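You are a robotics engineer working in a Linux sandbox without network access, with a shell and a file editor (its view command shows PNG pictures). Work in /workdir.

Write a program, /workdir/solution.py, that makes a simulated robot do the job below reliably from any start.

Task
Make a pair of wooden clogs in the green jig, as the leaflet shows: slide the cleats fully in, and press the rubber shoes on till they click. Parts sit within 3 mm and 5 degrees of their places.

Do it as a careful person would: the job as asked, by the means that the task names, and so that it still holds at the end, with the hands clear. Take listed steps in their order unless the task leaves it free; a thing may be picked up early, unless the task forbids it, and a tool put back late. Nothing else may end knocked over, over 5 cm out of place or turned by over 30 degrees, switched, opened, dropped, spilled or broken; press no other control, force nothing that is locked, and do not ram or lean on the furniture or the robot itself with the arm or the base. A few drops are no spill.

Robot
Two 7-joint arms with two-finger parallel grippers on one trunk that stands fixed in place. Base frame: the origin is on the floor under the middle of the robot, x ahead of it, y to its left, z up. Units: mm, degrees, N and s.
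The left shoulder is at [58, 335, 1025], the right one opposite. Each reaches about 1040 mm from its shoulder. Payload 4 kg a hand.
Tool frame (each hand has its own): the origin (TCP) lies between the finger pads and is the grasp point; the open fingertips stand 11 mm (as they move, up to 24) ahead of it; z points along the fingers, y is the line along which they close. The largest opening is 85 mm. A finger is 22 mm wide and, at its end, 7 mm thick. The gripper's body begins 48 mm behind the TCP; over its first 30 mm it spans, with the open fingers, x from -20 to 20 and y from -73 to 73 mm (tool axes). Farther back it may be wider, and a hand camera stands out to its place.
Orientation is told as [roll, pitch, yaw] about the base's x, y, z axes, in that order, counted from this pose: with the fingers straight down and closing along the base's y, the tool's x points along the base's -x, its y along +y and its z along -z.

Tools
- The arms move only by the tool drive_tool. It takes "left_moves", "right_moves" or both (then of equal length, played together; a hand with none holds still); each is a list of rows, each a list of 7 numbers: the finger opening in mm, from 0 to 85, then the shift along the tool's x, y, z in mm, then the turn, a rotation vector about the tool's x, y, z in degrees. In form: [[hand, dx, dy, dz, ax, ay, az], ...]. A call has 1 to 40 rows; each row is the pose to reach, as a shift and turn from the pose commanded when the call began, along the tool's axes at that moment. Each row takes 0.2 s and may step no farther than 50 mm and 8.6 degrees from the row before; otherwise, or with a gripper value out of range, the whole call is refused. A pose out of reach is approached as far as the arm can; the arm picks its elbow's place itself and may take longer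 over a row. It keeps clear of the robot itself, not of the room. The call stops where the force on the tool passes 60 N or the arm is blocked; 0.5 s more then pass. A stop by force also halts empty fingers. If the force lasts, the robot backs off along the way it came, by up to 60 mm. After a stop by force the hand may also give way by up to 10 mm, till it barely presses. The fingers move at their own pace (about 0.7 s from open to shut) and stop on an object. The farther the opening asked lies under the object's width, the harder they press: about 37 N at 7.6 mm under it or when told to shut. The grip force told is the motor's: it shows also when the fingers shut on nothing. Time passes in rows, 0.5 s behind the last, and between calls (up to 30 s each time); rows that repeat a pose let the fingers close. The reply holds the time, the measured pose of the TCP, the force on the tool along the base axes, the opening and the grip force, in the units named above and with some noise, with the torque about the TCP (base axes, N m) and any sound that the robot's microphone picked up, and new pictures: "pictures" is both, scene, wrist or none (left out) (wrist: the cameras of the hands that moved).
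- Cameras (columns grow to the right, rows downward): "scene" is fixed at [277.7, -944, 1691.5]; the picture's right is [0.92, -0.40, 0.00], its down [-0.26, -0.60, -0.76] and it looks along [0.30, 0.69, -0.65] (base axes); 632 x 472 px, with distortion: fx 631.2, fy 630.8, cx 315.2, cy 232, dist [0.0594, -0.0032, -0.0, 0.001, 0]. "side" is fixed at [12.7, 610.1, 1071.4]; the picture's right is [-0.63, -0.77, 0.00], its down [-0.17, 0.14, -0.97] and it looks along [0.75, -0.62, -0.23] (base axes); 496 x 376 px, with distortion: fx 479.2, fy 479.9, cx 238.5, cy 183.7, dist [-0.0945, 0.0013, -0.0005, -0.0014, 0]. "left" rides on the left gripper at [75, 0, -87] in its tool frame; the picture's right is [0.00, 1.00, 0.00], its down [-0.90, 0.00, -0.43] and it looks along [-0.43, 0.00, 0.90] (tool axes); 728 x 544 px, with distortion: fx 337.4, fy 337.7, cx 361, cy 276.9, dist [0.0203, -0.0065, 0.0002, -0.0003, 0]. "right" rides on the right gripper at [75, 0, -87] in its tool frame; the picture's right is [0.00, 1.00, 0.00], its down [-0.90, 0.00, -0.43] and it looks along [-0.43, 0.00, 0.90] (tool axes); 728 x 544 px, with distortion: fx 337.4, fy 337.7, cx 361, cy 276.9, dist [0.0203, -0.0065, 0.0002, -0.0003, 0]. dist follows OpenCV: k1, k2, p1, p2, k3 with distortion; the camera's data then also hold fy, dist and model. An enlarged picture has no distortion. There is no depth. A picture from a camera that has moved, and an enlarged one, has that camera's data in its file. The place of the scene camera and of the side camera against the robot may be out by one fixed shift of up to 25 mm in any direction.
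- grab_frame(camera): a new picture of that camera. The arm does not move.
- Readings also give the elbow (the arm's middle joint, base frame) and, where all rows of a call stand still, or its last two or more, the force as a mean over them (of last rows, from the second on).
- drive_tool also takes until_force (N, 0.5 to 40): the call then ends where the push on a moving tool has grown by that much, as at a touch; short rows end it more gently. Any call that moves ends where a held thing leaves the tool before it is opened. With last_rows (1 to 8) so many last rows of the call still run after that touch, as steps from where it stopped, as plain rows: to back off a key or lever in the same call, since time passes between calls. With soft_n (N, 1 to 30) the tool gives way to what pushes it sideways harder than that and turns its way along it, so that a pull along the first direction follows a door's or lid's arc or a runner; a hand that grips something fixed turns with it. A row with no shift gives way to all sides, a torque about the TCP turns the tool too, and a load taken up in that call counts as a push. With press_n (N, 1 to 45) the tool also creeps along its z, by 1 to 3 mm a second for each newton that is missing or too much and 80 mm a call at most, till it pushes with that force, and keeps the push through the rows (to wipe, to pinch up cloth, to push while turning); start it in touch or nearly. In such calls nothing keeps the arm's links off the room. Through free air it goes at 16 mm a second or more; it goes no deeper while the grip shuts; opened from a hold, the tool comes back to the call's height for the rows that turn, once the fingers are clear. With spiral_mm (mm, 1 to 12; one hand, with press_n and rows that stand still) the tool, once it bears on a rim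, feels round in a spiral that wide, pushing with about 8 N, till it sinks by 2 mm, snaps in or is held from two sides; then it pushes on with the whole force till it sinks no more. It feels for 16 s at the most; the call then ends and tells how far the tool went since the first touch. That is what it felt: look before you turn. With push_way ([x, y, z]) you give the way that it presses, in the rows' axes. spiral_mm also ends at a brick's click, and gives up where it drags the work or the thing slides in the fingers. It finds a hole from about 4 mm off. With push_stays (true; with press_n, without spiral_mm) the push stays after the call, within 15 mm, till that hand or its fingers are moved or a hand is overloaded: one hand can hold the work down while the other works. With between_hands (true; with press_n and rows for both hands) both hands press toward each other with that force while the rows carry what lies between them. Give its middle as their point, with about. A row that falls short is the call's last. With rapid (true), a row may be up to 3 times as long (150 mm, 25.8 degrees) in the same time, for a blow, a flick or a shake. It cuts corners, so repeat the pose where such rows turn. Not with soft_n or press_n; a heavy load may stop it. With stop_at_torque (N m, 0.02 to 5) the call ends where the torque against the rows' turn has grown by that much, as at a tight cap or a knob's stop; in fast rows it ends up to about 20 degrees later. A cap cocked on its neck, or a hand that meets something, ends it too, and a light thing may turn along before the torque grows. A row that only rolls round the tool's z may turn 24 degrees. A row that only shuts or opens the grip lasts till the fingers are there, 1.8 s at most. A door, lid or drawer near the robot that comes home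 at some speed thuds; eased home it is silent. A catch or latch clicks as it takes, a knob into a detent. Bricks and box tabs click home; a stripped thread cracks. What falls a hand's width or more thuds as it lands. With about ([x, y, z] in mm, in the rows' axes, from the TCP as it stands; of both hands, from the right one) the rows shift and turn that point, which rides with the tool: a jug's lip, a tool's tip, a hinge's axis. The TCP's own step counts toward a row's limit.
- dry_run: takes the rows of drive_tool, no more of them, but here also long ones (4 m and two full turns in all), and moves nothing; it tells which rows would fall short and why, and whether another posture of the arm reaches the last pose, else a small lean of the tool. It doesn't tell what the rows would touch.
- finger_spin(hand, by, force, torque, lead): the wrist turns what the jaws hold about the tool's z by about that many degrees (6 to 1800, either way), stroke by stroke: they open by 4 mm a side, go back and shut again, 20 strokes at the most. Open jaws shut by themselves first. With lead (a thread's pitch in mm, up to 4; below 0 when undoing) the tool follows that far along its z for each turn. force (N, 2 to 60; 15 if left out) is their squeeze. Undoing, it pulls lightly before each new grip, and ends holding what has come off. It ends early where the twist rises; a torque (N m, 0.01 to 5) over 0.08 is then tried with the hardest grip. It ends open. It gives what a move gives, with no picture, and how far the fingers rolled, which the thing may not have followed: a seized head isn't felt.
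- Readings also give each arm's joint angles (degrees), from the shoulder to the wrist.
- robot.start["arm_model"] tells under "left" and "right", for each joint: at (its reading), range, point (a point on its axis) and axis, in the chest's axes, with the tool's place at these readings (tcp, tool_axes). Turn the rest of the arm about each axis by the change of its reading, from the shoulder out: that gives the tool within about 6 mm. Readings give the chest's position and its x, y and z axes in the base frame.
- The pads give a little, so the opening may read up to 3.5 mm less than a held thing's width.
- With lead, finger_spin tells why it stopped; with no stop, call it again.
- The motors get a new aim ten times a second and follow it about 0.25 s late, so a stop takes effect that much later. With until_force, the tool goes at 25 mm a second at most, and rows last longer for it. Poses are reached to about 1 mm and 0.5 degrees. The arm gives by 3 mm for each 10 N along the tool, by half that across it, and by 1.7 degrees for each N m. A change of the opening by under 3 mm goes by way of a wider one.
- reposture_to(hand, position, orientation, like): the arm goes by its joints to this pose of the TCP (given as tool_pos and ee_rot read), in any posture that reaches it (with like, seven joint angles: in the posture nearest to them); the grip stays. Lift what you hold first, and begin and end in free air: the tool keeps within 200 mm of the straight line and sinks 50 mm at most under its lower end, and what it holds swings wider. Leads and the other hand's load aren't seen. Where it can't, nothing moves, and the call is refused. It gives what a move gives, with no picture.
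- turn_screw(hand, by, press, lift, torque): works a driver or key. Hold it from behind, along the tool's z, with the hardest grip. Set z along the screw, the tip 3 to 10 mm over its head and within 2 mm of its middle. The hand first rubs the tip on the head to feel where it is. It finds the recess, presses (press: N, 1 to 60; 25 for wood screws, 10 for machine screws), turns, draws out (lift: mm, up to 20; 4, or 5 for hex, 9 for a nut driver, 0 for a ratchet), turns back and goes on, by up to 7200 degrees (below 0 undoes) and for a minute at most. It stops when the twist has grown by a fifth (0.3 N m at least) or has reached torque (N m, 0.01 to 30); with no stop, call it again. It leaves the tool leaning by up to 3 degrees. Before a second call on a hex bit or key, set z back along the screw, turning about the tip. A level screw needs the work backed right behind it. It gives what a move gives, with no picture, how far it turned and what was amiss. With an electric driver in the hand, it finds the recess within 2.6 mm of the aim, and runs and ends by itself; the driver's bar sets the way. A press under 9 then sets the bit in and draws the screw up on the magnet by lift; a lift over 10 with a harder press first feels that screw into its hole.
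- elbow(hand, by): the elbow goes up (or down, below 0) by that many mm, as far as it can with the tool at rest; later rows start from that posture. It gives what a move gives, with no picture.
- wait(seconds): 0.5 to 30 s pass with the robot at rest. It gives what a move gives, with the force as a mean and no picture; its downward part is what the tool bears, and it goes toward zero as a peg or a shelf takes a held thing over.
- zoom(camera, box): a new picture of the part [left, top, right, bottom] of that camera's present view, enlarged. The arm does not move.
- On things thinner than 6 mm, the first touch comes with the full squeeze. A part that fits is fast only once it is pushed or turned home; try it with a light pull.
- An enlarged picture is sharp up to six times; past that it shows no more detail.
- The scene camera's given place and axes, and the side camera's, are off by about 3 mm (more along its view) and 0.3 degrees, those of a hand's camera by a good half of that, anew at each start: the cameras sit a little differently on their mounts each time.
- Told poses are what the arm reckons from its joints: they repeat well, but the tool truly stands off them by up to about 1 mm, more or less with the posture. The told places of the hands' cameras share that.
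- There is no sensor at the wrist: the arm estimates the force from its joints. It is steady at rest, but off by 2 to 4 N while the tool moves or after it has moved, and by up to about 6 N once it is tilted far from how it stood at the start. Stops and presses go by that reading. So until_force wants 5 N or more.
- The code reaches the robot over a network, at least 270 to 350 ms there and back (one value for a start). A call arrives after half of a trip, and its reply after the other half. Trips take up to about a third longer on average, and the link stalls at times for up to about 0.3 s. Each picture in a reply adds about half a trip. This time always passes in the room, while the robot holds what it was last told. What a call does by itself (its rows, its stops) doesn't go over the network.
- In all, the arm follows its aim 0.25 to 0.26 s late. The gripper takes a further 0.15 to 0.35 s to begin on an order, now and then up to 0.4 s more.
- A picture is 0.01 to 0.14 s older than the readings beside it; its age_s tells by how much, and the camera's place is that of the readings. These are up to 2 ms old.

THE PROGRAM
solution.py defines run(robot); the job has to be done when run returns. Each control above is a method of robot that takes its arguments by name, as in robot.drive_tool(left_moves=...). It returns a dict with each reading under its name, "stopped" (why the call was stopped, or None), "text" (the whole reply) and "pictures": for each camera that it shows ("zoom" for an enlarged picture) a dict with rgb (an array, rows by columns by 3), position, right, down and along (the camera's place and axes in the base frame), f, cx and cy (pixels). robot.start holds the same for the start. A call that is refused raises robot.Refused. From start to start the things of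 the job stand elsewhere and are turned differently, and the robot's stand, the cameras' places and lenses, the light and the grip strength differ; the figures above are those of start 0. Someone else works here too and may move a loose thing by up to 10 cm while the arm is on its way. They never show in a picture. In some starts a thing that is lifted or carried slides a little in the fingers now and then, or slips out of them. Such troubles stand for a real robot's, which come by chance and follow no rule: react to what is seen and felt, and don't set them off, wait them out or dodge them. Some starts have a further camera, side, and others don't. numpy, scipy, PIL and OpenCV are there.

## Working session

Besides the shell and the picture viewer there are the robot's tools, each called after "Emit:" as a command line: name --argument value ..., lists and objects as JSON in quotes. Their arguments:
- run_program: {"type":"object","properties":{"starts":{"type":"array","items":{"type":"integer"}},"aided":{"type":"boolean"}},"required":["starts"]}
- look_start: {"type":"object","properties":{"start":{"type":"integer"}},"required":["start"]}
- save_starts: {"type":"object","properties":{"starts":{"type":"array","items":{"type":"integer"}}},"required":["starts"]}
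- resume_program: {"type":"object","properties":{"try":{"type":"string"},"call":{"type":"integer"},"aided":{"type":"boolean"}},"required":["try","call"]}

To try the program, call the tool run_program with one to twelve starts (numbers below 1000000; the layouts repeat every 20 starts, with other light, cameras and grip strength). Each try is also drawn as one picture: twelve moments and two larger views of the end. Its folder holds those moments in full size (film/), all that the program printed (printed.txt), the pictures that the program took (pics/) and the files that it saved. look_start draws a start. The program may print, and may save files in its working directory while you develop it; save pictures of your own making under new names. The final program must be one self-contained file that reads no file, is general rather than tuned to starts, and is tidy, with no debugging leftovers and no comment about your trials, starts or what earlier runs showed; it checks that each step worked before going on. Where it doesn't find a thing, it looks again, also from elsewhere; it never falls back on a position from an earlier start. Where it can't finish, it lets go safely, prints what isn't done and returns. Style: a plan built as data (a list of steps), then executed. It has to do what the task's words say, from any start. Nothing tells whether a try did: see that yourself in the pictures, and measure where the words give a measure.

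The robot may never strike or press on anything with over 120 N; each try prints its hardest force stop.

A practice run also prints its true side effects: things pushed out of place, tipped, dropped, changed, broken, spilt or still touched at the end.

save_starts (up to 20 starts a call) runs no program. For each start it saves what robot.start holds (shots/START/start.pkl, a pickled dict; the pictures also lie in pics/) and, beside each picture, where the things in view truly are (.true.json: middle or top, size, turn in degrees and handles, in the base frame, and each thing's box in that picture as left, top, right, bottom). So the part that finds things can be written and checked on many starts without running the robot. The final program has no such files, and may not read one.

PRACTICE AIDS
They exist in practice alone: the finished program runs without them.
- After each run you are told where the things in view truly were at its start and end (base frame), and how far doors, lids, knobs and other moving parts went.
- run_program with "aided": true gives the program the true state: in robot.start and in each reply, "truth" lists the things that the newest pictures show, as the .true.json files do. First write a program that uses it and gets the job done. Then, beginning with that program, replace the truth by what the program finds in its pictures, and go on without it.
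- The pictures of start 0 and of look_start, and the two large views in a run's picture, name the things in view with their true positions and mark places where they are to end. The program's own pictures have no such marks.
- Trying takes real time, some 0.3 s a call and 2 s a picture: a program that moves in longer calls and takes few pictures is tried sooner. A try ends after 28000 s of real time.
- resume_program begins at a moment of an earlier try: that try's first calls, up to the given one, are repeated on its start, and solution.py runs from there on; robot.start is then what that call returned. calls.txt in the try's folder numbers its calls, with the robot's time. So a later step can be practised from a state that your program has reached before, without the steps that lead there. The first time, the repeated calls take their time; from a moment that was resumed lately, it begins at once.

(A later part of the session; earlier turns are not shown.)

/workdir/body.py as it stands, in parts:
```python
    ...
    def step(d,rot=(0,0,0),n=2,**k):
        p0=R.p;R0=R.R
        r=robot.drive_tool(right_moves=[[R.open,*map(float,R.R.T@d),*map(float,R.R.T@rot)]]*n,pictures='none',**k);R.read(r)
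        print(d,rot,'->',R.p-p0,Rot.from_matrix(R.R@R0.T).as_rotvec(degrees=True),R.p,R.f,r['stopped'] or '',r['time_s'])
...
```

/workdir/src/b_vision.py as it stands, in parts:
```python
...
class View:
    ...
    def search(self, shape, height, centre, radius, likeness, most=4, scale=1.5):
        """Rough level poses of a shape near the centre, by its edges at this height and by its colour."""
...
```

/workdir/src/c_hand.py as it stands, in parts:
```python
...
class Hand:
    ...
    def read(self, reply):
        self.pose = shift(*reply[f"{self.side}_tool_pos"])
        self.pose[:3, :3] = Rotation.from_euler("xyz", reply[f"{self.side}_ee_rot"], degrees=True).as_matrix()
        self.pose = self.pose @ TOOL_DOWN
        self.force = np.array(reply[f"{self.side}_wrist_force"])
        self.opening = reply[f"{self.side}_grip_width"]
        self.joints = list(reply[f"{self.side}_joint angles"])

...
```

View /tmp/m.png

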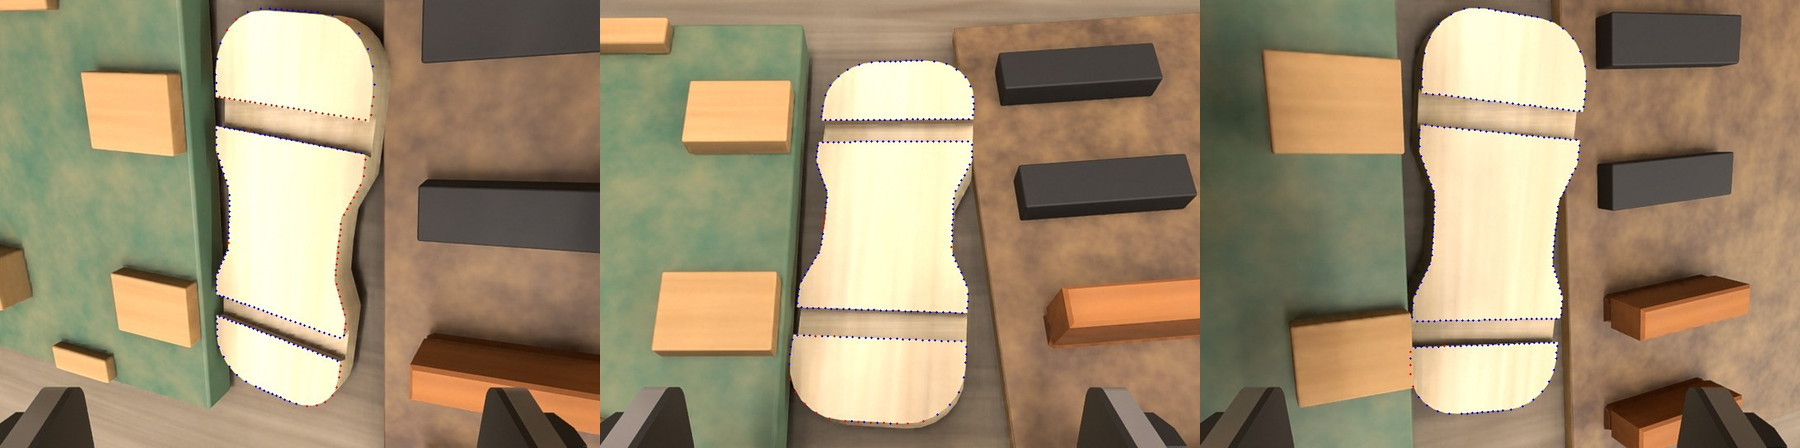

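```bash
cd /workdir && sed -n '/===== right sole/,/===== left near/p' runs/019_start111/printed.txt | cut -c1-200 | grep -v -E 'detect|lying|TRUTH'; awk '$1>=22 && $1<=41' runs/019_start111/trace.txt | cut -c1-150; python3 -c "import mujoco" ; python3 -c "import pybullet"; grep -h -A1 -E '^\[[0-9]+\] down' runs/01[0459]*/printed.txt | grep -E 'down \[ ?-?[0-9.]+ +-?[0-9]\.' | wc -l
```

```text
[14] ===== right sole
[21] take 56.2 55.6 [ 0.21  0.19 -0.28  0.07  0.1   0.11] lean 15
[23]   in hand [ 0.33 -0.03  0.15 -0.07 -0.01  0.07] 0.91 197
[23]   jig [706.52 -19.74 738.74   0.08  -0.05  -0.13] 0.71 174
[25] push -0.5 [-0.51 -0.01 13.24] [-0.5  0.1 -2.2]
[26] down [-0.05 -0.09  4.93] [ 0.1 -0.7 -0.9]
right sole: the sole rests on a stop
[27] TROUBLE the sole rests on a stop
[29]   in hand [ 0.34  0.8  -4.08 -0.06 -0.01 -0.02] 0.54 199
[29]   turned? [-0.38  0.05  0.06  0.04  2.31  0.02] 0.92 195
[29]   jig [706.95 -20.23 738.99   0.03  -0.02   0.05] 0.92 190
[31] push -0.5 [ 0.19 -0.34 13.27] [-0.6 -0.2 -0.5]
[32] down [ 0.98 -0.63  4.62] [-2.2  0.2  0.4]
right sole: the sole rests on a stop
[33] TROUBLE the sole rests on a stop
[35]   in hand [-0.21 -0.08 -1.17 -0.05 -0.01 -0.07] 0.45 197
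[35]   turned? [ 0.3  -0.06  0.23 -0.07 -2.37 -0.06] 0.87 197
[35]   jig [707.04 -20.38 738.91  -0.01  -0.06   0.11] 0.89 163
[38] push -0.5 [-0.66 -0.61 13.9 ] [ 0.1  0.6 -1.6]
[39] down [-0.01 -0.81  4.39] [ 0.1  0.1 -0.7]
right sole: the sole rests on a stop
[40] TROUBLE the sole rests on a stop
[42] set down [ 0.9   0.28  0.28  0.18 -0.87  0.  ] [-0.2  0.4 -1.2]
[51]   jig [707.36 -19.89 738.45  -0.14  -0.11  -0.  ] 1.0 469
[59] retrieve [ 736.92 -355.49  749.23   -0.     -0.   -179.1 ] 0 1 floor 747.5
[62] take 56.2 55.6 [-0.33 -0.15  0.25 -0.13 -0.    0.1 ] lean 15
[65]   in hand [-0.41 -0.02 -0.41 -0.04  0.01  0.05] 0.91 197
[65]   jig [707.02 -20.24 738.98   0.05  -0.04   0.11] 0.92 189
[73] push -0.5 [-0.53 -0.48 13.09] [-0.4  0.7 -1.5]
[74] down [ 0.02 -0.44  0.88] [-0.3 -1.2 -1.2]
[78]   jig [706.96 -20.21 739.24  -0.06   0.03   0.05] 0.88 263
[78]   measure sole [  0.05 -47.21  24.62  -0.07  -0.05   0.11] 1.0 218
[78] ACCEPT? [ 0.05 -0.39  0.62  0.14] 1.4
[79] ===== left sole
[86] take 56.2 55.6 [ 0.35 -0.28 -0.55 -0.15  0.   -0.2 ] lean 15
[88]   in hand [-0.19  0.03  0.12 -0.02  0.01 -0.14] 0.91 195
[88]   jig [706.82 -20.41 738.96  -0.14   0.09  -0.04] 0.84 166
[90] push -0.5 [-0.78 -0.19 14.04] [ 1.2  0.  -0.4]
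[91] down [ 0.19 -0.05  0.85] [-1.7 -0.5  4.8]
[95]   jig [706.86 -20.15 739.12  -0.1    0.05   0.01] 0.84 238
[95]   measure sole [ 0.37 47.11 24.56  0.05  0.   -0.04] 1.0 218
[95] ACCEPT? [ 0.37 -0.49  0.56  0.06] 1.4
[96] ===== left near cleat
22 51.5 right 20 [703.3, -69.2, 818.9] [0.3, 15.3, -179.6] F [-0.2, -0.5, -2.1] M [0.02, -0.1, 0.05] 56.2 31.3 [7.6, 61.7, -42.1, 62.8, 52.7, 59.0, -5
24 54.7 right 7 [702.4, -69.6, 800.4] [0.1, 14.9, 179.8] F [-0.1, 0.9, -1.3] M [-0.21, 0.03, 0.14] 56.2 30.7 [7.8, 63.0, -41.2, 63.2, 52.8, 57.5, -53.
25 55.9 right 2 [702.1, -67.3, 800.2] [0.1, 14.9, 179.8] F [-0.5, 0.1, -2.2] M [-0.1, -0.15, 0.16] 56.2 31.0 [8.0, 63.1, -41.2, 63.0, 52.8, 57.6, -54.
26 58.2 right 8 [702.6, -67.3, 791.9] [-0.1, 14.8, 179.9] F [0.1, -0.7, -0.9] M [-0.12, 0.16, 0.14] 56.2 30.3 [7.6, 64.0, -41.9, 63.2, 54.0, 57.1, -54
27 59.5 right 2 [702.7, -67.3, 792.0] [-0.1, 14.8, 179.9] F [0.8, -0.4, -1.8] M [-0.02, 0.1, 0.11] 56.2 30.8 [7.6, 64.0, -42.0, 63.2, 54.0, 57.1, -54.
28 61.6 right 6 [702.6, -69.3, 819.6] [0.0, 15.2, 179.9] F [-1.5, 1.3, -0.9] M [-0.21, -0.13, 0.04] 56.2 30.1 [7.4, 61.7, -42.4, 62.8, 52.6, 59.1, -53
30 64.8 right 7 [703.4, -69.8, 800.7] [-0.2, 17.2, 179.8] F [-0.9, 0.2, -1.6] M [-0.04, -0.15, 0.17] 56.2 30.5 [7.5, 61.8, -40.4, 66.5, 54.9, 54.0, -5
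31 66.0 right 2 [702.8, -67.6, 800.3] [-0.2, 17.2, 179.8] F [-0.6, -0.2, -0.5] M [0.07, -0.11, 0.16] 56.2 30.7 [7.8, 61.9, -40.3, 66.3, 54.8, 54.1, -5
32 68.5 right 8 [703.3, -67.3, 791.6] [-0.2, 17.9, 179.8] F [-2.2, 0.2, 0.4] M [-0.17, -0.22, 0.24] 56.2 30.6 [8.2, 62.1, -39.0, 67.5, 55.6, 52.1, -58
33 69.8 right 2 [703.4, -67.5, 792.1] [-0.5, 18.3, 179.7] F [0.5, 1.2, 1.3] M [-0.29, 0.25, 0.07] 56.2 30.9 [8.0, 61.8, -38.9, 68.2, 55.9, 51.4, -58.9
34 71.8 right 6 [702.4, -70.1, 819.5] [-0.1, 18.0, 179.9] F [-0.4, -0.6, -0.7] M [0.06, 0.05, 0.05] 56.2 30.7 [7.7, 59.7, -39.9, 67.0, 53.8, 54.5, -56
36 78.5 right 7 [703.1, -70.1, 800.6] [0.0, 15.7, 180.0] F [0.2, -0.5, -1.7] M [0.06, 0.05, 0.17] 56.2 30.9 [7.9, 62.3, -40.0, 64.4, 52.5, 55.8, -54.2
37 79.8 right 2 [702.7, -69.7, 800.7] [-0.2, 15.2, 179.9] F [-0.6, -0.4, -2.0] M [0.09, -0.14, 0.13] 56.2 31.1 [7.8, 62.5, -40.3, 63.8, 52.0, 56.4, -5
38 81.0 right 2 [702.6, -67.4, 800.8] [-0.2, 15.2, 179.9] F [0.1, 0.6, -1.6] M [-0.11, -0.06, 0.06] 56.2 30.6 [8.1, 62.6, -40.3, 63.6, 52.0, 56.5, -53
39 83.6 right 8 [703.3, -67.2, 791.3] [-0.2, 15.1, 179.9] F [0.1, 0.1, -0.7] M [0.01, -0.15, 0.07] 56.2 30.7 [8.3, 63.3, -39.6, 63.6, 52.0, 55.6, -53.
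40 84.9 right 2 [704.1, -67.4, 791.6] [-0.2, 15.0, 179.9] F [-0.3, 1.0, -0.9] M [-0.18, 0.03, -0.06] 56.2 30.1 [8.4, 63.4, -39.6, 63.1, 51.8, 55.9, -5
41 90.1 right 22 [732.8, -355.5, 817.4] [-0.2, 15.2, -179.6] F [-0.6, 0.6, -1.1] M [-0.15, -0.12, 0.02] 56.2 30.3 [-23.3, 59.9, -45.5, 70.5, 49.9, 52.
28Traceback (most recent call last):
  File "<string>", line 1, in <module>
    import pybullet
ModuleNotFoundError: No module named 'pybullet'
```

```bash
cd /workdir && python3 - <<'E'
import re,glob
for f in sorted(glob.glob('runs/01[0-9]*/printed.txt')):
    side=None; L=open(f).read().split('\n')
    for i,l in enumerate(L):
        m=re.search(r'===== (.*)',l)
        if m: step=m[1]
        if re.match(r'\[\d+\] down',l) and 'sole' in step:
            nxt=' '.join(x for x in L[i+1:i+6] if 'ACCEPT' in x or 'turned' in x)
            print(f[5:17],step[:5],L[i-1].split('-0.5',1)[-1][:22],'|',l.split('down')[1][:44],'|',nxt[6:70])
E
```

```text
010_start101 right [25] side [ 0.42  0.14 |  [0.08 0.1  0.47] [-0.1 -2.9  3.7] | 
010_start101 left  [44] side [ 0.35  0.73 |  [-0.26  0.7   0.7 ] [-3.2  2.5  4.4] | 
010_start102 right 9 -0.49 13.36] [ 0.4 - |  [ 0.66 -0.58  1.36] [ 0.5 -1.2  4.8] | 
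010_start102 left  [42] side [ 0.08 -0.33 |  [ 0.55 -0.45  0.91] [-0.5 -1.5  0.7] | 
010_start103 right [25] side [ 0.1  -0.62 |  [-0.31 -0.54  1.17] [-0.7 -1.4  0.4] | 
010_start103 left  [42] side [-0.05 -0.14 |  [ 0.48 -0.27  0.89] [-0.8  0.9  6.2] | 
011_start102 right 2 13.54] [ 1.  -0.7 -2 |  [ 0.46 -0.51  0.73] [-1.7  0.2  4.8] | 
011_start102 left  [45] side [ 0.09 -0.16 |  [ 0.34 -0.19  1.93] [1.  0.8 1.5] | 
012_start102 right   14.2 ] [ 2.2 -0.9 -2 |  [ 0.18 -0.49  1.19] [-1.7 -1.8  3.4] | 
012_start102 left  [43] side [ 0.18 -0.05 |  [ 0.53 -0.15  0.69] [1.4 0.1 4.6] | 
013_start103 right ] |  [ 0.16 -0.09  0.52] [-0.1 -2.9  2.9] | 
014_start100 right  [ 0.13  0.19 13.76] [ |  [ 0.13 -0.3   1.46] [ 1.  -2.5 -0.2] | CCEPT? [-0.13 -0.46  0.95  0.12] 1.4
014_start100 left   [ 0.36 -0.03 14.07] [ |  [ 0.59 -0.5   1.17] [-0.9  0.6  1.3] | CCEPT? [ 0.87 -0.19  1.81  0.27] 1.4
015_start104 right  [-0.45 -0.7  13.22] [ |  [ 0.25 -0.33  0.92] [-3.   1.5  3. ] | CCEPT? [ 0.57 -0.49  0.58  0.19] 1.4
015_start104 left   [ 0.1  -0.44 14.1 ] [ |  [ 0.34 -0.48  0.61] [-1.5  1.8  0.2] | CCEPT? [ 0.58 -0.47  0.46  0.23] 1.4
015_start105 right  [ 0.2  -0.1  13.75] [ |  [ 0.43 -0.67  4.48] [ 0.3 -1.3  0.9] |  turned? [ 0.29  0.01  0.16 -0.04 -1.72 -0.07] 0.88 195
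015_start105 right  [ 0.31 -0.19 13.09] [ |  [ 0.42 -0.17  1.8 ] [ 0.1 -0.2  0.2] | CCEPT? [0.65 0.13 1.33 0.2 ] 1.4
015_start105 left   [ 0.65 -0.14 13.87] [ |  [ 0.39 -0.6   0.28] [ 0.2 -0.8  2.8] | CCEPT? [-0.55 -0.6   0.67  0.09] 1.4
015_start106 right  [ 0.23 -0.26 14.  ] [ |  [ 0.12 -0.14  1.1 ] [-3.3  0.2  6.5] | CCEPT? [ 0.44 -0.45  0.97  0.19] 1.4
015_start106 left   [-0.24 -0.67 14.44] [ |  [-0.14 -0.73  1.03] [-0.1 -1.5  3.7] | CCEPT? [ 0.08 -0.01  1.65  0.27] 1.4
015_start107 right  [ 0.39 -0.56 13.93] [ |  [ 0.54 -0.49  1.33] [-1.3  0.4  1.1] | CCEPT? [ 0.67 -0.39  1.03  0.16] 1.4
015_start107 left   [ 0.46 -0.33 14.42] [ |  [ 0.04 -0.36  1.01] [-0.6  0.4  5.7] | CCEPT? [ 0.02 -0.17  0.71  0.28] 1.4
015_start108 right  [-0.19 -0.24 13.97] [ |  [ 0.63 -0.02  0.49] [-2.2 -1.3  3.3] | CCEPT? [ 0.9  -0.46  0.79  0.24] 1.4
015_start108 left   [-0.18 -0.48 13.7 ] [ |  [ 0.25 -0.32  0.9 ] [-2.4  0.   6.2] | CCEPT? [ 0.13 -0.53  0.78  0.17] 1.4
015_start109 right  [-0.05 -0.38 14.34] [ |  [ 0.44 -0.6   4.15] [ 0.  -0.8  1.8] |  turned? [ 0.28 -0.02 -0.01  0.04 -1.83  0.06] 0.92 193
015_start109 right  [ 0.06 -0.72 14.3 ] [ |  [ 1.17 -0.77  5.03] [-0.5 -1.5  2.6] |  turned? [ 0.26  0.06 -0.01  0.08 -1.72 -0.06] 0.94 193
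015_start109 right  [-0.55 -0.6  14.18] [ |  [-0.58 -0.29  0.87] [-0.6 -1.   6.3] | CCEPT? [-0.44 -0.52  0.81  0.07] 1.4
015_start109 left   [ 0.2  -0.46 13.75] [ |  [ 0.96 -0.36  1.86] [ 0.  -0.2  1.1] | CCEPT? [ 0.84 -0.18  1.74  0.22] 1.4
018_start110 right  [ 0.1  -0.71 13.9 ] [ |  [ 0.38 -0.66  0.6 ] [-2.5 -1.4  5.5] | CCEPT? [ 0.35 -0.59  0.62  0.08] 1.4
018_start110 left   [ 0.08 -0.44 14.46] [ |  [ 0.73 -0.17  0.85] [-1.1  0.2  4. ] | ACCEPT? [ 1.07 -0.12  1.76  0.22] 1.4
018_start111 right  [ 0.28 -0.56 13.98] [ |  [ 0.18 -0.63  0.78] [-1.2 -0.9  4.2] | CCEPT? [ 0.36 -0.43  0.71  0.24] 1.4
018_start111 left   [-0.31 -0.15 14.03] [ |  [-0.2  -0.09  0.83] [-0.7  1.1  4.1] | ACCEPT? [-0.16 -0.28  0.67  0.27] 1.4
019_start111 right  [-0.51 -0.01 13.24] [ |  [-0.05 -0.09  4.93] [ 0.1 -0.7 -0.9] |  turned? [-0.38  0.05  0.06  0.04  2.31  0.02] 0.92 195
019_start111 right  [ 0.19 -0.34 13.27] [ |  [ 0.98 -0.63  4.62] [-2.2  0.2  0.4] |  turned? [ 0.3  -0.06  0.23 -0.07 -2.37 -0.06] 0.87 197
019_start111 right  [-0.66 -0.61 13.9 ] [ |  [-0.01 -0.81  4.39] [ 0.1  0.1 -0.7] | 
019_start111 right  [-0.53 -0.48 13.09] [ |  [ 0.02 -0.44  0.88] [-0.3 -1.2 -1.2] | CCEPT? [ 0.05 -0.39  0.62  0.14] 1.4
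019_start111 left   [-0.78 -0.19 14.04] [ |  [ 0.19 -0.05  0.85] [-1.7 -0.5  4.8] | CCEPT? [ 0.37 -0.49  0.56  0.06] 1.4
```

```bash
cd /workdir && ls && wc -l src/*.py && cat build.sh && cat src/a_geom.py
```

```text
body.py
brief.sh
build.sh
dev.py
dims.py
exp
kin.py
lib0.py
mkstate.py
mont.py
pics
runs
shots
solution.py
src
src_v1
src_v2
start0
summ.py
t1.py
t10.py
t11.py
t12.py
t13.py
t14.py
t15.py
t16.py
t2.py
t3.py
t4.py
t5.py
t6.py
t7.py
t8.py
t9.py
vis0.py
  263 src/a_geom.py
  286 src/b_vision.py
  163 src/c_hand.py
  154 src/d_bench.py
  465 src/e_fitter.py
   73 src/z_debug.py
 1404 total
#!/bin/sh
# usage: [EXP=exp/file.py] build.sh [state.pkl [call after a drop]]
cd /workdir; cat src/[a-y]_*.py $EXP src/z_debug.py > solution.py
if [ -n "$1" ]; then python3 - "$@" <<'PY' >> solution.py
import sys,pickle,base64,os
d=pickle.load(open(sys.argv[1],'rb')); d['call']=int(os.path.basename(sys.argv[1])[1:-4])
if len(sys.argv)>2:
    d['call']=int(sys.argv[2]); d['trouble']=True
    for h in d['hands'].values(): del h['aim']
print("import base64\nRESUME = pickle.loads(base64.b64decode(%r))"%base64.b64encode(pickle.dumps(d)))
PY
fi
python3 -c "import solution"
"""Assembles a pair of clogs in the green jig: soles in, cleats slid home, rubber shoes pressed on.

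Everything is located by fitting 3-D edge models to the pictures of the hand cameras. The hands
work with the camera on the far side and lean toward the robot, so that a held part and its place
show in one picture. Poses are 4x4 matrices; units are mm, degrees and N.
"""
from collections import namedtuple
from contextlib import suppress
from functools import lru_cache
from itertools import product

import cv2
import numpy as np
from scipy.spatial.transform import Rotation

X, Y, Z = np.eye(3)
inv = np.linalg.inv


# ---------------------------------------------------------------- poses

def shift(x=0.0, y=0.0, z=0.0):
    pose = np.eye(4)
    pose[:3, 3] = x, y, z
    return pose


def turn(rotvec):
    pose = np.eye(4)
    pose[:3, :3] = Rotation.from_rotvec(rotvec, degrees=True).as_matrix()
    return pose


def from_step(step):
    """The pose for a shift and a rotation vector."""
    return shift(*step[:3]) @ turn(step[3:])


def to_step(pose):
    return np.r_[pose[:3, 3], Rotation.from_matrix(pose[:3, :3]).as_rotvec(degrees=True)]


def apply(pose, points):
    return np.asarray(points, float) @ pose[:3, :3].T + pose[:3, 3]


def level(pose):
    """The pose with its tilt taken out."""
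    return shift(*pose[:3, 3]) @ turn(Z * np.degrees(np.arctan2(pose[1, 0], pose[0, 0])))


def tilt(pose):
    return np.degrees(np.arccos(np.clip(pose[2, 2], -1, 1)))


def frame(origin, y, z):
    """The pose with this y axis whose z axis comes nearest to the given way."""
    pose = shift(*origin)
    x = unit(np.cross(y, z))
    pose[:3, :3] = np.c_[x, y, np.cross(x, y)]
    return pose


def at_height(pose, z):
    return shift(z=z - pose[2, 3]) @ pose


def gap(a, b):
    """The distance and the angle between two poses."""
    step = to_step(inv(a) @ b)
    return np.linalg.norm(step[:3]), np.linalg.norm(step[3:])


def between(a, b, share):
    pose = a @ turn(share * to_step(inv(a) @ b)[3:])
    pose[:3, 3] = a[:3, 3] + share * (b[:3, 3] - a[:3, 3])
    return pose


def around(pose, *choices):
    """The poses for every mix of the choices along and about its six axes, the nearest first."""
    return [pose @ from_step(step) for step in sorted(product(*choices), key=np.linalg.norm)]


def unit(vectors):
    return vectors / np.maximum(np.linalg.norm(vectors, axis=-1, keepdims=True), 1e-9)


def dot(a, b):
    return (a * b).sum(-1)


# ---------------------------------------------------------------- shapes

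def box(x0, x1, y0, y1, z0, z1):
    """A solid, as its pose and half sizes."""
    low, high = np.array([x0, y0, z0], float), np.array([x1, y1, z1], float)
    return shift(*(low + high) / 2), abs(high - low) / 2


def placed(pose, solids):
    return [(pose @ middle, half) for middle, half in solids]


def inside(points, solids, margin=0.0):
    """Which points lie in one of the solids, grown by the margin."""
    mask = np.zeros(points.shape[:-1], bool)
    for pose, half in solids:
        mask |= (abs((points - pose[:3, 3]) @ pose[:3, :3]) < half + margin).all(-1)
    return mask


def grid(*steps):
    return np.stack(np.meshgrid(*steps, indexing="ij"), -1)


def samples(solids, spacing=5.0, most=7):
    """Points that fill the solids."""
    points = []
    for pose, half in solids:
        counts = np.minimum(np.ceil(2 * half / spacing).astype(int) + 1, most)
        points.append(apply(pose, grid(*map(np.linspace, -half, half, counts)).reshape(-1, 3)))
    return np.concatenate(points)


def rectangle(x0, x1, y0, y1):
    (x0, x1), (y0, y1) = sorted((x0, x1)), sorted((y0, y1))
    return [(x0, y0), (x1, y0), (x1, y1), (x0, y1)]


def rim(outline, z, upper=90, lower=0, faint=False):
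    """The edges of a counter-clockwise outline, between faces whose normals rise by these angles."""
    edges = []
    for a, b in zip(outline, [*outline[1:], outline[0]]):
        out = unit(np.array([b[1] - a[1], a[0] - b[0], 0.0]))
        normals = [out * np.cos(rise) + Z * np.sin(rise) for rise in np.radians([upper, lower])]
        edges.append((np.r_[a, z], np.r_[b, z], *normals, faint))
    return edges


def corners(x, y, z0, z1):
    """The upright edges of a block with these half sizes."""
    return [(np.array([i * x, j * y, z0]), np.array([i * x, j * y, z1]), i * X, j * Y, False)
            for i, j in product((-1, 1), repeat=2)]


class Shape:
    """Points along the edges of a thing, the solids that it is made of, and the box round them all."""

    def __init__(self, edges, solids, spacing=2.5):
        rows = []
        for a, b, first, second, faint in edges:
            length = np.linalg.norm(b - a)
            inset = min(0.5, 2.0 / length)
            for k in np.linspace(inset, 1 - inset, max(1, round(length / spacing) - 1)):
                rows.append((a + k * (b - a), (b - a) / length, first, second, faint))
        self.points, self.ways, self.first, self.second, self.faint = map(np.array, zip(*rows))
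        self.solids = solids
        filling = samples(solids) if solids else self.points
        self.middle, self.half = box(*np.c_[filling.min(0), filling.max(0)].ravel())


# The jig's frame lies on the table under its middle; x runs along the soles, y along the cleats.
PLATE_TOP, RUNWAY_TOP, END_STOP_TOP, CENTRE_STOP_TOP = 24.0, 34.0, 32.0, 46.0
NEST_Y, GROOVE_X = 47.6, 46.0
# A part's frame lies under its middle; the fingers close along its y.
SOLE_HEIGHT, GROOVE_FLOOR, CLEAT_HEIGHT, SHOE_HEIGHT, SHOE_DEPTH = 16.0, 10.0, 32.0, 13.0, 7.8
BOARD_TOP = 9.0


def jig_shape():
    blocks = [(-104.9, 104.9, -129.9, 129.9, 0, PLATE_TOP)]
    for i in (-1, 1):
        x = i * GROOVE_X
        blocks.append((x - 14.85, x + 14.85, -11.85, 11.85, PLATE_TOP, CENTRE_STOP_TOP))
        for j in (-1, 1):
            y = j * NEST_Y
            blocks.append((x - 15.85, x + 15.85, j * 83.4, j * 128.0, PLATE_TOP, RUNWAY_TOP))
            blocks.append((i * 85.9, i * 100.8, y - 19.85, y + 19.85, PLATE_TOP, END_STOP_TOP))
    edges = [edge for block in blocks for edge in rim(rectangle(*block[:4]), block[5])]
    return Shape(edges, [box(*block) for block in blocks], spacing=4.0)


def sole_shape():
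    arc = [(62.1 + 23 * np.cos(a), 12.1 + 23 * np.sin(a)) for a in np.radians(range(0, 91, 15))]
    end = [(51.9, -35.1), *[(x, -y) for x, y in arc[::-1]], *arc, (51.9, 35.1)]
    half = [(40.1, -35.1), (40.1, 35.1), (30, 35.1), (13.3, 27.85), (-13.3, 27.85), (-30, 35.1)]
    outlines = [end, [(-x, -y) for x, y in end], half + [(-x, -y) for x, y in half]]
    solids = [box(-76, 76, -27.8, 27.8, 0, SOLE_HEIGHT), box(-85, 85, -15, 15, 0, SOLE_HEIGHT),
              box(24, 69, -35, 35, 0, SOLE_HEIGHT), box(-69, -24, -35, 35, 0, SOLE_HEIGHT)]
    return Shape([edge for outline in outlines for edge in rim(outline, SOLE_HEIGHT)], solids)


def cleat_shape():
    edges = (rim(rectangle(-8, 8, -35, 35), CLEAT_HEIGHT - 1.5, 45, 0)
             + rim(rectangle(-6.5, 6.5, -33.5, 33.5), CLEAT_HEIGHT, 90, 45, faint=True)
             + rim(rectangle(-8, 8, -35, 35), 6.5, 0, -90, faint=True)[1::2]
             + rim(rectangle(-7.8, 7.8, -33, 33), 0.3, 0, -90)[1::2]
             + corners(8, 35, 7.5, CLEAT_HEIGHT - 1.5))
    return Shape(edges, [box(-8, 8, -35, 35, 0, CLEAT_HEIGHT)], spacing=2.0)


def shoe_shape():
    outline = rectangle(-10.55, 10.55, -37.65, 37.65)
    hollow = rim(rectangle(-8.5, 8.5, -35.5, 35.5), 0.0, 180, 180, faint=True)
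    edges = rim(outline, SHOE_HEIGHT) + rim(outline, 0.2, 0, -90) + corners(10.6, 37.7, 0, SHOE_HEIGHT) + hollow
    return Shape(edges, [box(-11, 11, -38, 38, 0, SHOE_HEIGHT)], spacing=2.0)


JIG, SOLE, CLEAT, SHOE = jig_shape(), sole_shape(), cleat_shape(), shoe_shape()


# ---------------------------------------------------------------- the gripper, in the tool frame

FULLY_OPEN, FINGER_ROOM = 85.0, 13.0
CAMERA_MOUNT = np.array([[0, -0.9029, -0.4299, 75.0], [1, 0, 0, 0],
                         [0, -0.4299, 0.9029, -87.0], [0, 0, 0, 1]])


def fingertip(opening):
    """How far the fingertips stand ahead of the TCP: they swing forward as they close."""
    sine = 0.643 - (FULLY_OPEN - opening) / 114.3
    return 11.0 + 57.15 * (np.sqrt(1 - sine * sine) - 0.766)


def link(a, b, width, thickness):
    """A bar between two points (y, z) of the fingers' plane."""
    (y0, z0), (y1, z1) = a, b
    pose = shift(0, (y0 + y1) / 2, (z0 + z1) / 2) @ turn(X * np.degrees(np.arctan2(y0 - y1, z1 - z0)))
    return pose, np.array([width, thickness, np.hypot(y1 - y0, z1 - z0) + thickness]) / 2


def gripper_solids(opening):
    inner, tip = opening / 2, fingertip(opening)
    finger = [box(-11, 11, inner, inner + 7.5, tip - 38, tip),
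              box(-8, 8, inner + 7, inner + 14, tip - 45, tip - 12),
              link((inner + 8, tip - 44), (inner + 25, tip - 50), 17, 12),
              link((inner + 7, tip - 45), (12.7, -78), 39, 12),
              link((inner + 25, tip - 50), (inner * 0.6 + 38, -88), 27, 12)]
    return finger + placed(turn(Z * 180), finger) + [box(-37, 37, -22, 22, -140, -61)]


@lru_cache
def hand_points(width):
    """Points that fill the gripper, camera and wrist, as the fingers close on a thing of this width."""
    behind = [box(-37, 37, -37, 37, -140, -78), box(30, 105, -25, 25, -200, -72), box(-45, 45, -45, 45, -310, -140)]
    return samples(gripper_solids(min(width + FINGER_ROOM, FULLY_OPEN)) + gripper_solids(width + 3) + behind)


def pads_shape():
    """The edges of the open finger pads that the hand camera sees."""
    inner, tip = FULLY_OPEN / 2, fingertip(FULLY_OPEN)
    edges = []
    for j in (-1, 1):
        lines = [((-6, inner, tip), (6, inner, tip), -j * Y, Z),
                 ((-11, inner, tip - 32), (-11, inner, tip - 6), -j * Y, -X),
                 ((9.6, inner - 0.5, tip - 1.5), (9.6, inner + 8, tip - 1.5), X, Z)]
        edges += [(np.multiply(a, (1, j, 1)), np.multiply(b, (1, j, 1)), *normals, False)
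                  for a, b, *normals in lines]
    return Shape(edges, [], spacing=0.7)


PADS = pads_shape()
```

```bash
cd /workdir && cat src/b_vision.py
```

```text
# ---------------------------------------------------------------- pictures

def hidden(points, eye, solids, margin):
    """Which points have a solid, grown by the margin, between them and the eye."""
    mask = np.zeros(len(points), bool)
    for pose, half in solids:
        start = (points - pose[:3, 3]) @ pose[:3, :3]
        way = (eye - pose[:3, 3]) @ pose[:3, :3] - start
        way[abs(way) < 1e-9] = 1e-9
        a, b = (-half - margin - start) / way, (half + margin - start) / way
        mask |= np.maximum(np.minimum(a, b).max(1), 0) < np.minimum(np.maximum(a, b).min(1), 1)
    return mask


class Fit(namedtuple("Fit", "pose support count evidence")):
    """A fitted pose, the share of its visible edge points that the pictures bear out, their number,
    and by how many those for it outnumber those against it."""

    def good(self, support=0.65, count=25):
        return self.support >= support and self.count >= count


class View:
    """A picture of a hand camera, with the camera's pose, the gripper that stands in its way, and the
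    colour of the bare table, which tells its colour cast."""

    def __init__(self, picture, camera, gripper, table):
        self.image = picture["rgb"].astype(np.float32)
        self.camera, self.eye, self.gripper, self.table = camera, camera[:3, 3], gripper, table
        self.focal = np.array([picture["f"], picture.get("fy", picture["f"])])
        self.centre = np.array([picture["cx"], picture["cy"]])
        self.distortion = picture.get("dist", np.zeros(5))
        self.size = np.array(self.image.shape[1::-1])
        self.brightness = np.median(self.image[:self.size[1] // 2, :, 1])

    def project(self, points):
        local = (points - self.eye) @ self.camera[:3, :3]
        x, y = np.moveaxis(local[..., :2] / np.maximum(local[..., 2:], 1.0), -1, 0).clip(-2, 2)
        k1, k2, p1, p2, k3 = self.distortion
        r2 = x * x + y * y
        radial = 1 + r2 * (k1 + r2 * (k2 + r2 * k3))
        bent = [x * radial + 2 * p1 * x * y + p2 * (r2 + 2 * x * x),
                y * radial + 2 * p2 * x * y + p1 * (r2 + 2 * y * y)]
        return np.stack(bent, -1) * self.focal + self.centre

    def colours(self, pixels):
        """The colours at a grid of pixel positions."""
        pixels = pixels.astype(np.float32)
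        return cv2.remap(self.image, pixels[..., 0], pixels[..., 1], cv2.INTER_CUBIC,
                         borderMode=cv2.BORDER_REPLICATE).clip(0, 255)

    def in_frame(self, pixels):
        return ((pixels > 4) & (pixels < self.size - 5)).all(-1)

    def shows(self, points, solids=(), margin=1.5):
        return self.in_frame(self.project(points)) & ~hidden(points, self.eye, [*self.gripper, *solids], margin)

    def edge_points(self, shape, pose, solids=(), margin=1.5):
        """The visible edge points of a shape: their numbers, their pixels, and the edges' normals there."""
        points = apply(pose, shape.points)
        sight = unit(self.eye - points) @ pose[:3, :3]
        facing = np.sort([dot(shape.first, sight), dot(shape.second, sight)], axis=0)
        near = np.linalg.norm(self.eye - points, axis=1) < 0.55 * self.focal[0]
        # An edge is left out where the one beside it would blur into it.
        clear = np.where(shape.second[:, 2] < -0.5, facing[1] > 0.15, facing[1] > 0) & (near | ~shape.faint)
        keep = np.flatnonzero(clear)
        keep = keep[self.shows(points[keep], solids, margin)]
        keep = keep[~hidden(points[keep], self.eye, placed(pose, shape.solids), -0.6)]
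        pixels = self.project(points[keep])
        along = unit(self.project(points[keep] + 0.2 * shape.ways[keep] @ pose[:3, :3].T) - pixels)
        return keep, pixels, along[:, ::-1] * (1, -1)

    def nearest_edges(self, pixels, normals, reach):
        """How far along each normal the picture's edge lies, and whether there is one."""
        steps = np.arange(-reach - 1.5, reach + 1.6, 0.25)
        lines = pixels[:, None] + steps[:, None] * normals[:, None]
        along = normals[:, None, ::-1] * (1, -1)
        profile = sum(self.colours(lines + k * along) for k in (-2, -0.7, 0.7, 2)) / 4
        slope = np.linalg.norm(profile[:, 6:] - profile[:, :-6], axis=2)
        level = profile[:, 3:-3].mean(2)
        before, here, after = slope[:, :-2], slope[:, 1:-1], slope[:, 2:]
        steps = steps[4:-4]
        peaks = (here >= before) & (here > after) & (here > 3 + 0.03 * level[:, 1:-1])
        merit = peaks * np.sqrt(here) * np.exp(-(steps / reach) ** 2)
        rows, best = np.arange(len(pixels)), merit.argmax(1)
        a, b, c = before[rows, best], here[rows, best], after[rows, best]
        return steps[best] + 0.125 * np.clip((a - c) / np.minimum(a - 2 * b + c, -1e-6), -2, 2), merit.max(1) > 0

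    def misfit(self, shape, pose, reach, solids, margin):
        """For each visible edge point: how a step of the pose moves it, how far off the picture's edge
        lies, whether there is one, and whether its own edge runs along the shape's y."""
        keep, pixels, normals = self.edge_points(shape, pose, solids, margin)
        offsets, found = self.nearest_edges(pixels, normals, reach) if len(keep) else (np.zeros(0), keep > 0)
        slopes = [dot(self.project(apply(pose @ from_step(0.01 * step), shape.points[keep])) - pixels, normals) / 0.01
                  for step in np.eye(6)]
        return np.stack(slopes, 1), offsets, found, abs(shape.ways[keep, 1]) > 0.7

    def tints(self, colours):
        """Brightness against the picture's own, and redness and yellowness against the table's, on a log scale."""
        red, green, blue = np.moveaxis(np.log((colours + 8) / (self.table + 8)), -1, 0)
        return np.log((colours[..., 1] + 8) / (self.brightness + 8)), red - green, green - blue

    def plane(self, centre, radius, scale):
        """The picture laid on a level plane: its points, their colours, and which of them show."""
        steps = np.arange(-radius, radius + scale / 2, scale)
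        points = grid(steps, steps, [0.0])[:, :, 0] + centre
        shown = self.shows(points.reshape(-1, 3), margin=2.5).reshape(points.shape[:2])
        return points, self.colours(self.project(points)), shown

    def search(self, shape, height, centre, radius, likeness, most=4, scale=1.5):
        """Rough level poses of a shape near the centre, by its edges at this height and by its colour."""
        points, colours, shown = self.plane(centre + Z * height, radius, scale)
        smooth = cv2.GaussianBlur(np.log(colours + 25), (0, 0), 0.7)
        down, across = np.gradient(smooth, axis=(0, 1))
        edge = ((down + 1j * across) ** 2).sum(-1)
        edge *= shown * np.minimum(np.sqrt(abs(edge)) / 0.08, 1) / (abs(edge) + 1e-9)
        maps = [cv2.GaussianBlur(part.astype(np.float32), (0, 0), 0.8) for part in (edge.real, edge.imag)]
        like = (likeness(self, colours) * shown).astype(np.float32)
        chosen = (abs(shape.points[:, 2] - height) < 2) & ~shape.faint
        outline, ways = shape.points[chosen], shape.ways[chosen]
        span = np.linalg.norm(outline[:, :2], axis=1).max()
        half, yaws, scores = int(span / scale) + 2, np.arange(-90, 90, min(5.0, 250 / span)), []
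        for yaw in yaws:
            cells = (apply(turn(Z * yaw), outline)[:, :2] / scale).round().astype(np.int32) + half
            normals = -(apply(turn(Z * yaw), ways) @ (1, 1j, 0)) ** 2
            kernel, inside = np.zeros((2 * half + 1,) * 2, complex), np.zeros((2 * half + 1,) * 2, np.float32)
            np.add.at(kernel, tuple(cells.T), normals / len(cells))
            cv2.fillConvexPoly(inside, cv2.convexHull(cells[:, ::-1].copy()), 1.0)
            match = [cv2.filter2D(image, -1, weights.astype(np.float32), borderType=cv2.BORDER_CONSTANT)
                     for image, weights in zip([*maps, like], (kernel.real, kernel.imag, inside / inside.sum()))]
            scores.append((match[0] + match[1]) * match[2])
        scores, poses = np.array(scores), []
        while len(poses) < most and scores.max() > 0.1:
            k, i, j = np.unravel_index(scores.argmax(), scores.shape)
            poses.append(shift(*points[i, j] - Z * height) @ turn(Z * yaws[k]))
            scores[:, np.linalg.norm(points - points[i, j], axis=-1) < 12] = 0
        return poses


def fit(views, shape, start, spread, solids=(), margin=1.5, reaches=(7, 5, 3, 2, 1.5)):
    """Moves a shape onto the edges in the views. spread is how far off the start may be, by axis."""
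    pose, stiffness = start, 1 / np.array(spread, float) ** 2
    for reach in reaches:
        misfits = [view.misfit(shape, pose, reach, solids, margin) for view in views]
        slopes, offsets, found, lengthwise = map(np.concatenate, zip(*misfits))
        if len(found) < 6:
            return Fit(pose, 0.0, 0, 0)
        away, step = to_step(inv(start) @ pose), np.zeros(6)
        for scale in (0.6, 0.4, 0.25, 0.25):
            weighted = slopes.T * found / (1 + ((offsets - slopes @ step) / (scale * reach)) ** 2)
            step = np.linalg.solve(weighted @ slopes + np.diag(stiffness), weighted @ offsets - stiffness * away)
        pose = pose @ from_step(step)
    # The edges along y and the others count alike, however many there are of each.
    agree = found & (abs(offsets - slopes @ step) < 0.8)
    shares = [agree[group].mean() for group in (lengthwise, ~lengthwise) if group.sum() > 2]
    return Fit(pose, sum(shares) / 2, len(agree), 2 * agree.sum() - len(agree))


def best_fit(view, shape, starts, spread, enough, **options):
    """The best fit from these starts; one that stays at the first start is believed more readily."""
    best, best_merit = None, -1.0
    for start in starts:
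        found = fit([view], shape, start, spread, **options)
        merit = found.support * found.good(0) - 0.1 * (max(gap(found.pose, starts[0])) > 1.8)
        if merit > best_merit:
            best, best_merit = found, merit
        if best_merit >= enough:
            break
    return best


def coloured_points(views, likeness, centre, radius, solids):
    """The points over the table that have a kind's colour in every view that shows them."""
    steps = np.arange(-radius, radius, 3.0)
    points = grid(steps, steps, np.arange(2, 90, 3.0)).reshape(-1, 3) + centre
    alike = []
    for view in views:
        pixels = view.project(points)
        column, row = np.clip(pixels.round().astype(int), 0, view.size - 1).T
        alike.append(view.in_frame(pixels) & (likeness(view, cv2.blur(view.image, (3, 3))) > 0.5)[row, column])
    twice = np.sum(alike, axis=0) >= 2
    points, alike = points[twice], np.array(alike)[:, twice]
    shown = np.array([view.shows(points, solids) for view in views])
    return points[((alike & shown).sum(0) >= 2) & (alike | ~shown).all(0)]


def rods(points, shape, most):
    """The middles and ways of the rods of a shape's size that take in the most points."""
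    _, _, reach = sizes = np.sort(shape.half) + 1

    def settle(seed):
        members = np.linalg.norm(points - seed, axis=1) < reach
        for _ in range(3):
            middle = points[members].mean(0)
            offsets = points - middle
            way = np.linalg.eigh(offsets[members].T @ offsets[members])[1][:, 2]
            along = offsets @ way
            members = (abs(along) < reach) & (dot(offsets, offsets) - along ** 2 < sizes[:2] @ sizes[:2])
            if not members.any():
                break
        return middle, way, members

    for _ in range(most):
        if len(points) < 100:
            return
        middle, way, members = max(map(settle, points[::1 + len(points) // 120]), key=lambda rod: rod[2].sum())
        yield middle, way
        points = points[~members]


def find_lying(views, shape, likeness, centre, radius, solids, most):
    """The poses of a shape near the centre, however it lies, from views of it from several sides."""
    length = np.eye(3)[shape.half.argmax()]
    scale = 1.6 if views[0].focal[0] > 500 else 1.0

    def weigh(middle):
        pose = fit(views, shape, middle @ inv(shape.middle), (8, 8, 8, 15, 15, 15), solids, -0.3,
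                   scale * np.array([9, 7, 5, 4, 3, 2])).pose
        # The views differ a little among themselves, so each may move the shape a little before it judges.
        fits = [fit([view], shape, pose, (0.7, 0.7, 0.7, 1, 1, 1), solids, -0.3, (2 * scale, 1.5 * scale, 1.5))
                for view in views]
        count = sum(each.count for each in fits)
        return Fit(pose, sum(each.support * each.count for each in fits) / max(count, 1), count,
                   sum(each.evidence for each in fits))

    def best_roll(middle, rolls):
        return max((weigh(middle @ turn(length * roll)) for roll in rolls), key=lambda each: each.evidence)

    found, taken = [], list(solids)
    for origin, way in rods(coloured_points(views, likeness, centre, radius, solids), shape, most):
        rough = best_roll(frame(origin, way, Z) @ turn(Z * 90 * length[0]), range(-90, 90, 30))
        best = best_roll(rough.pose @ shape.middle, range(0, 360, 90))
        core = apply(best.pose @ shape.middle, np.outer((-0.6, 0, 0.6), length * shape.half))
        body = samples(placed(best.pose, shape.solids))
        rests = body[:, 2].min() < centre[2] + BOARD_TOP + 5 or inside(body, taken, 5).any()
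        log('  lying', to_step(best.pose @ shape.middle)[:3], 'top', best.pose[:3, 2], round(best.support, 2), best.count, best.evidence, inside(core, taken).any(), rests)
        if best.good(0.68, 120) and rests and not inside(core, taken).any():
            found.append(best.pose)
            taken += placed(best.pose, shape.solids)
    return found


def ramp(value, low, high):
    return np.clip((value - low) / (high - low), 0, 1)


def jig_likeness(view, colours):
    red, green, blue = np.moveaxis(np.log(colours + 8), -1, 0)
    return ramp(green - red, -0.03, 0.03) * ramp(green - blue, 0.0, 0.08)


def sole_likeness(view, colours):
    light, red, yellow = view.tints(colours)
    return ramp(light, 0.1, 0.3) * ramp(red, 0.12, 0.06) * ramp(yellow, 0.17, 0.11)


def cleat_likeness(view, colours):
    _, red, yellow = view.tints(colours)
    return ramp(red + yellow, 0.33, 0.45)


def shoe_likeness(view, colours):
    light, red, yellow = view.tints(colours)
    return ramp(light, -0.15, -0.45) * ramp(red, -0.2, -0.13) * ramp(yellow, 0.05, -0.05)


def green_patches(view):
    """Where the jig would stand if it were one of the largest green patches, going by its size."""
    green = cv2.morphologyEx((jig_likeness(view, cv2.blur(view.image, (5, 5))) > 0.5).astype(np.uint8),
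                             cv2.MORPH_OPEN, np.ones((5, 5), np.uint8))
    patches = cv2.findContours(green, cv2.RETR_EXTERNAL, cv2.CHAIN_APPROX_SIMPLE)[0]
    for patch in sorted(patches, key=cv2.contourArea, reverse=True)[:3]:
        pixels = cv2.convexHull(patch)[:, 0]
        rays = np.c_[(pixels - view.centre) / view.focal, np.ones(len(pixels))] @ view.camera[:3, :3].T
        if len(rays) >= 4 and rays[:, 2].max() < -0.2:
            middle, sides, _ = cv2.minAreaRect((rays[:, :2] / -rays[:, 2:]).astype(np.float32))
            depth = np.sqrt(4 * JIG.half[:2].prod() / np.prod(sides))
            yield view.eye + depth * np.r_[middle, -1] - Z * PLATE_TOP


def table_colour(view, jig):
    """The colour of the strip of bare table before the jig."""
    _, colours, shown = view.plane(jig[:3, 3] - X * 135, 120, 4.0)
    return np.median(colours[27:34][shown[27:34]], axis=0)
```

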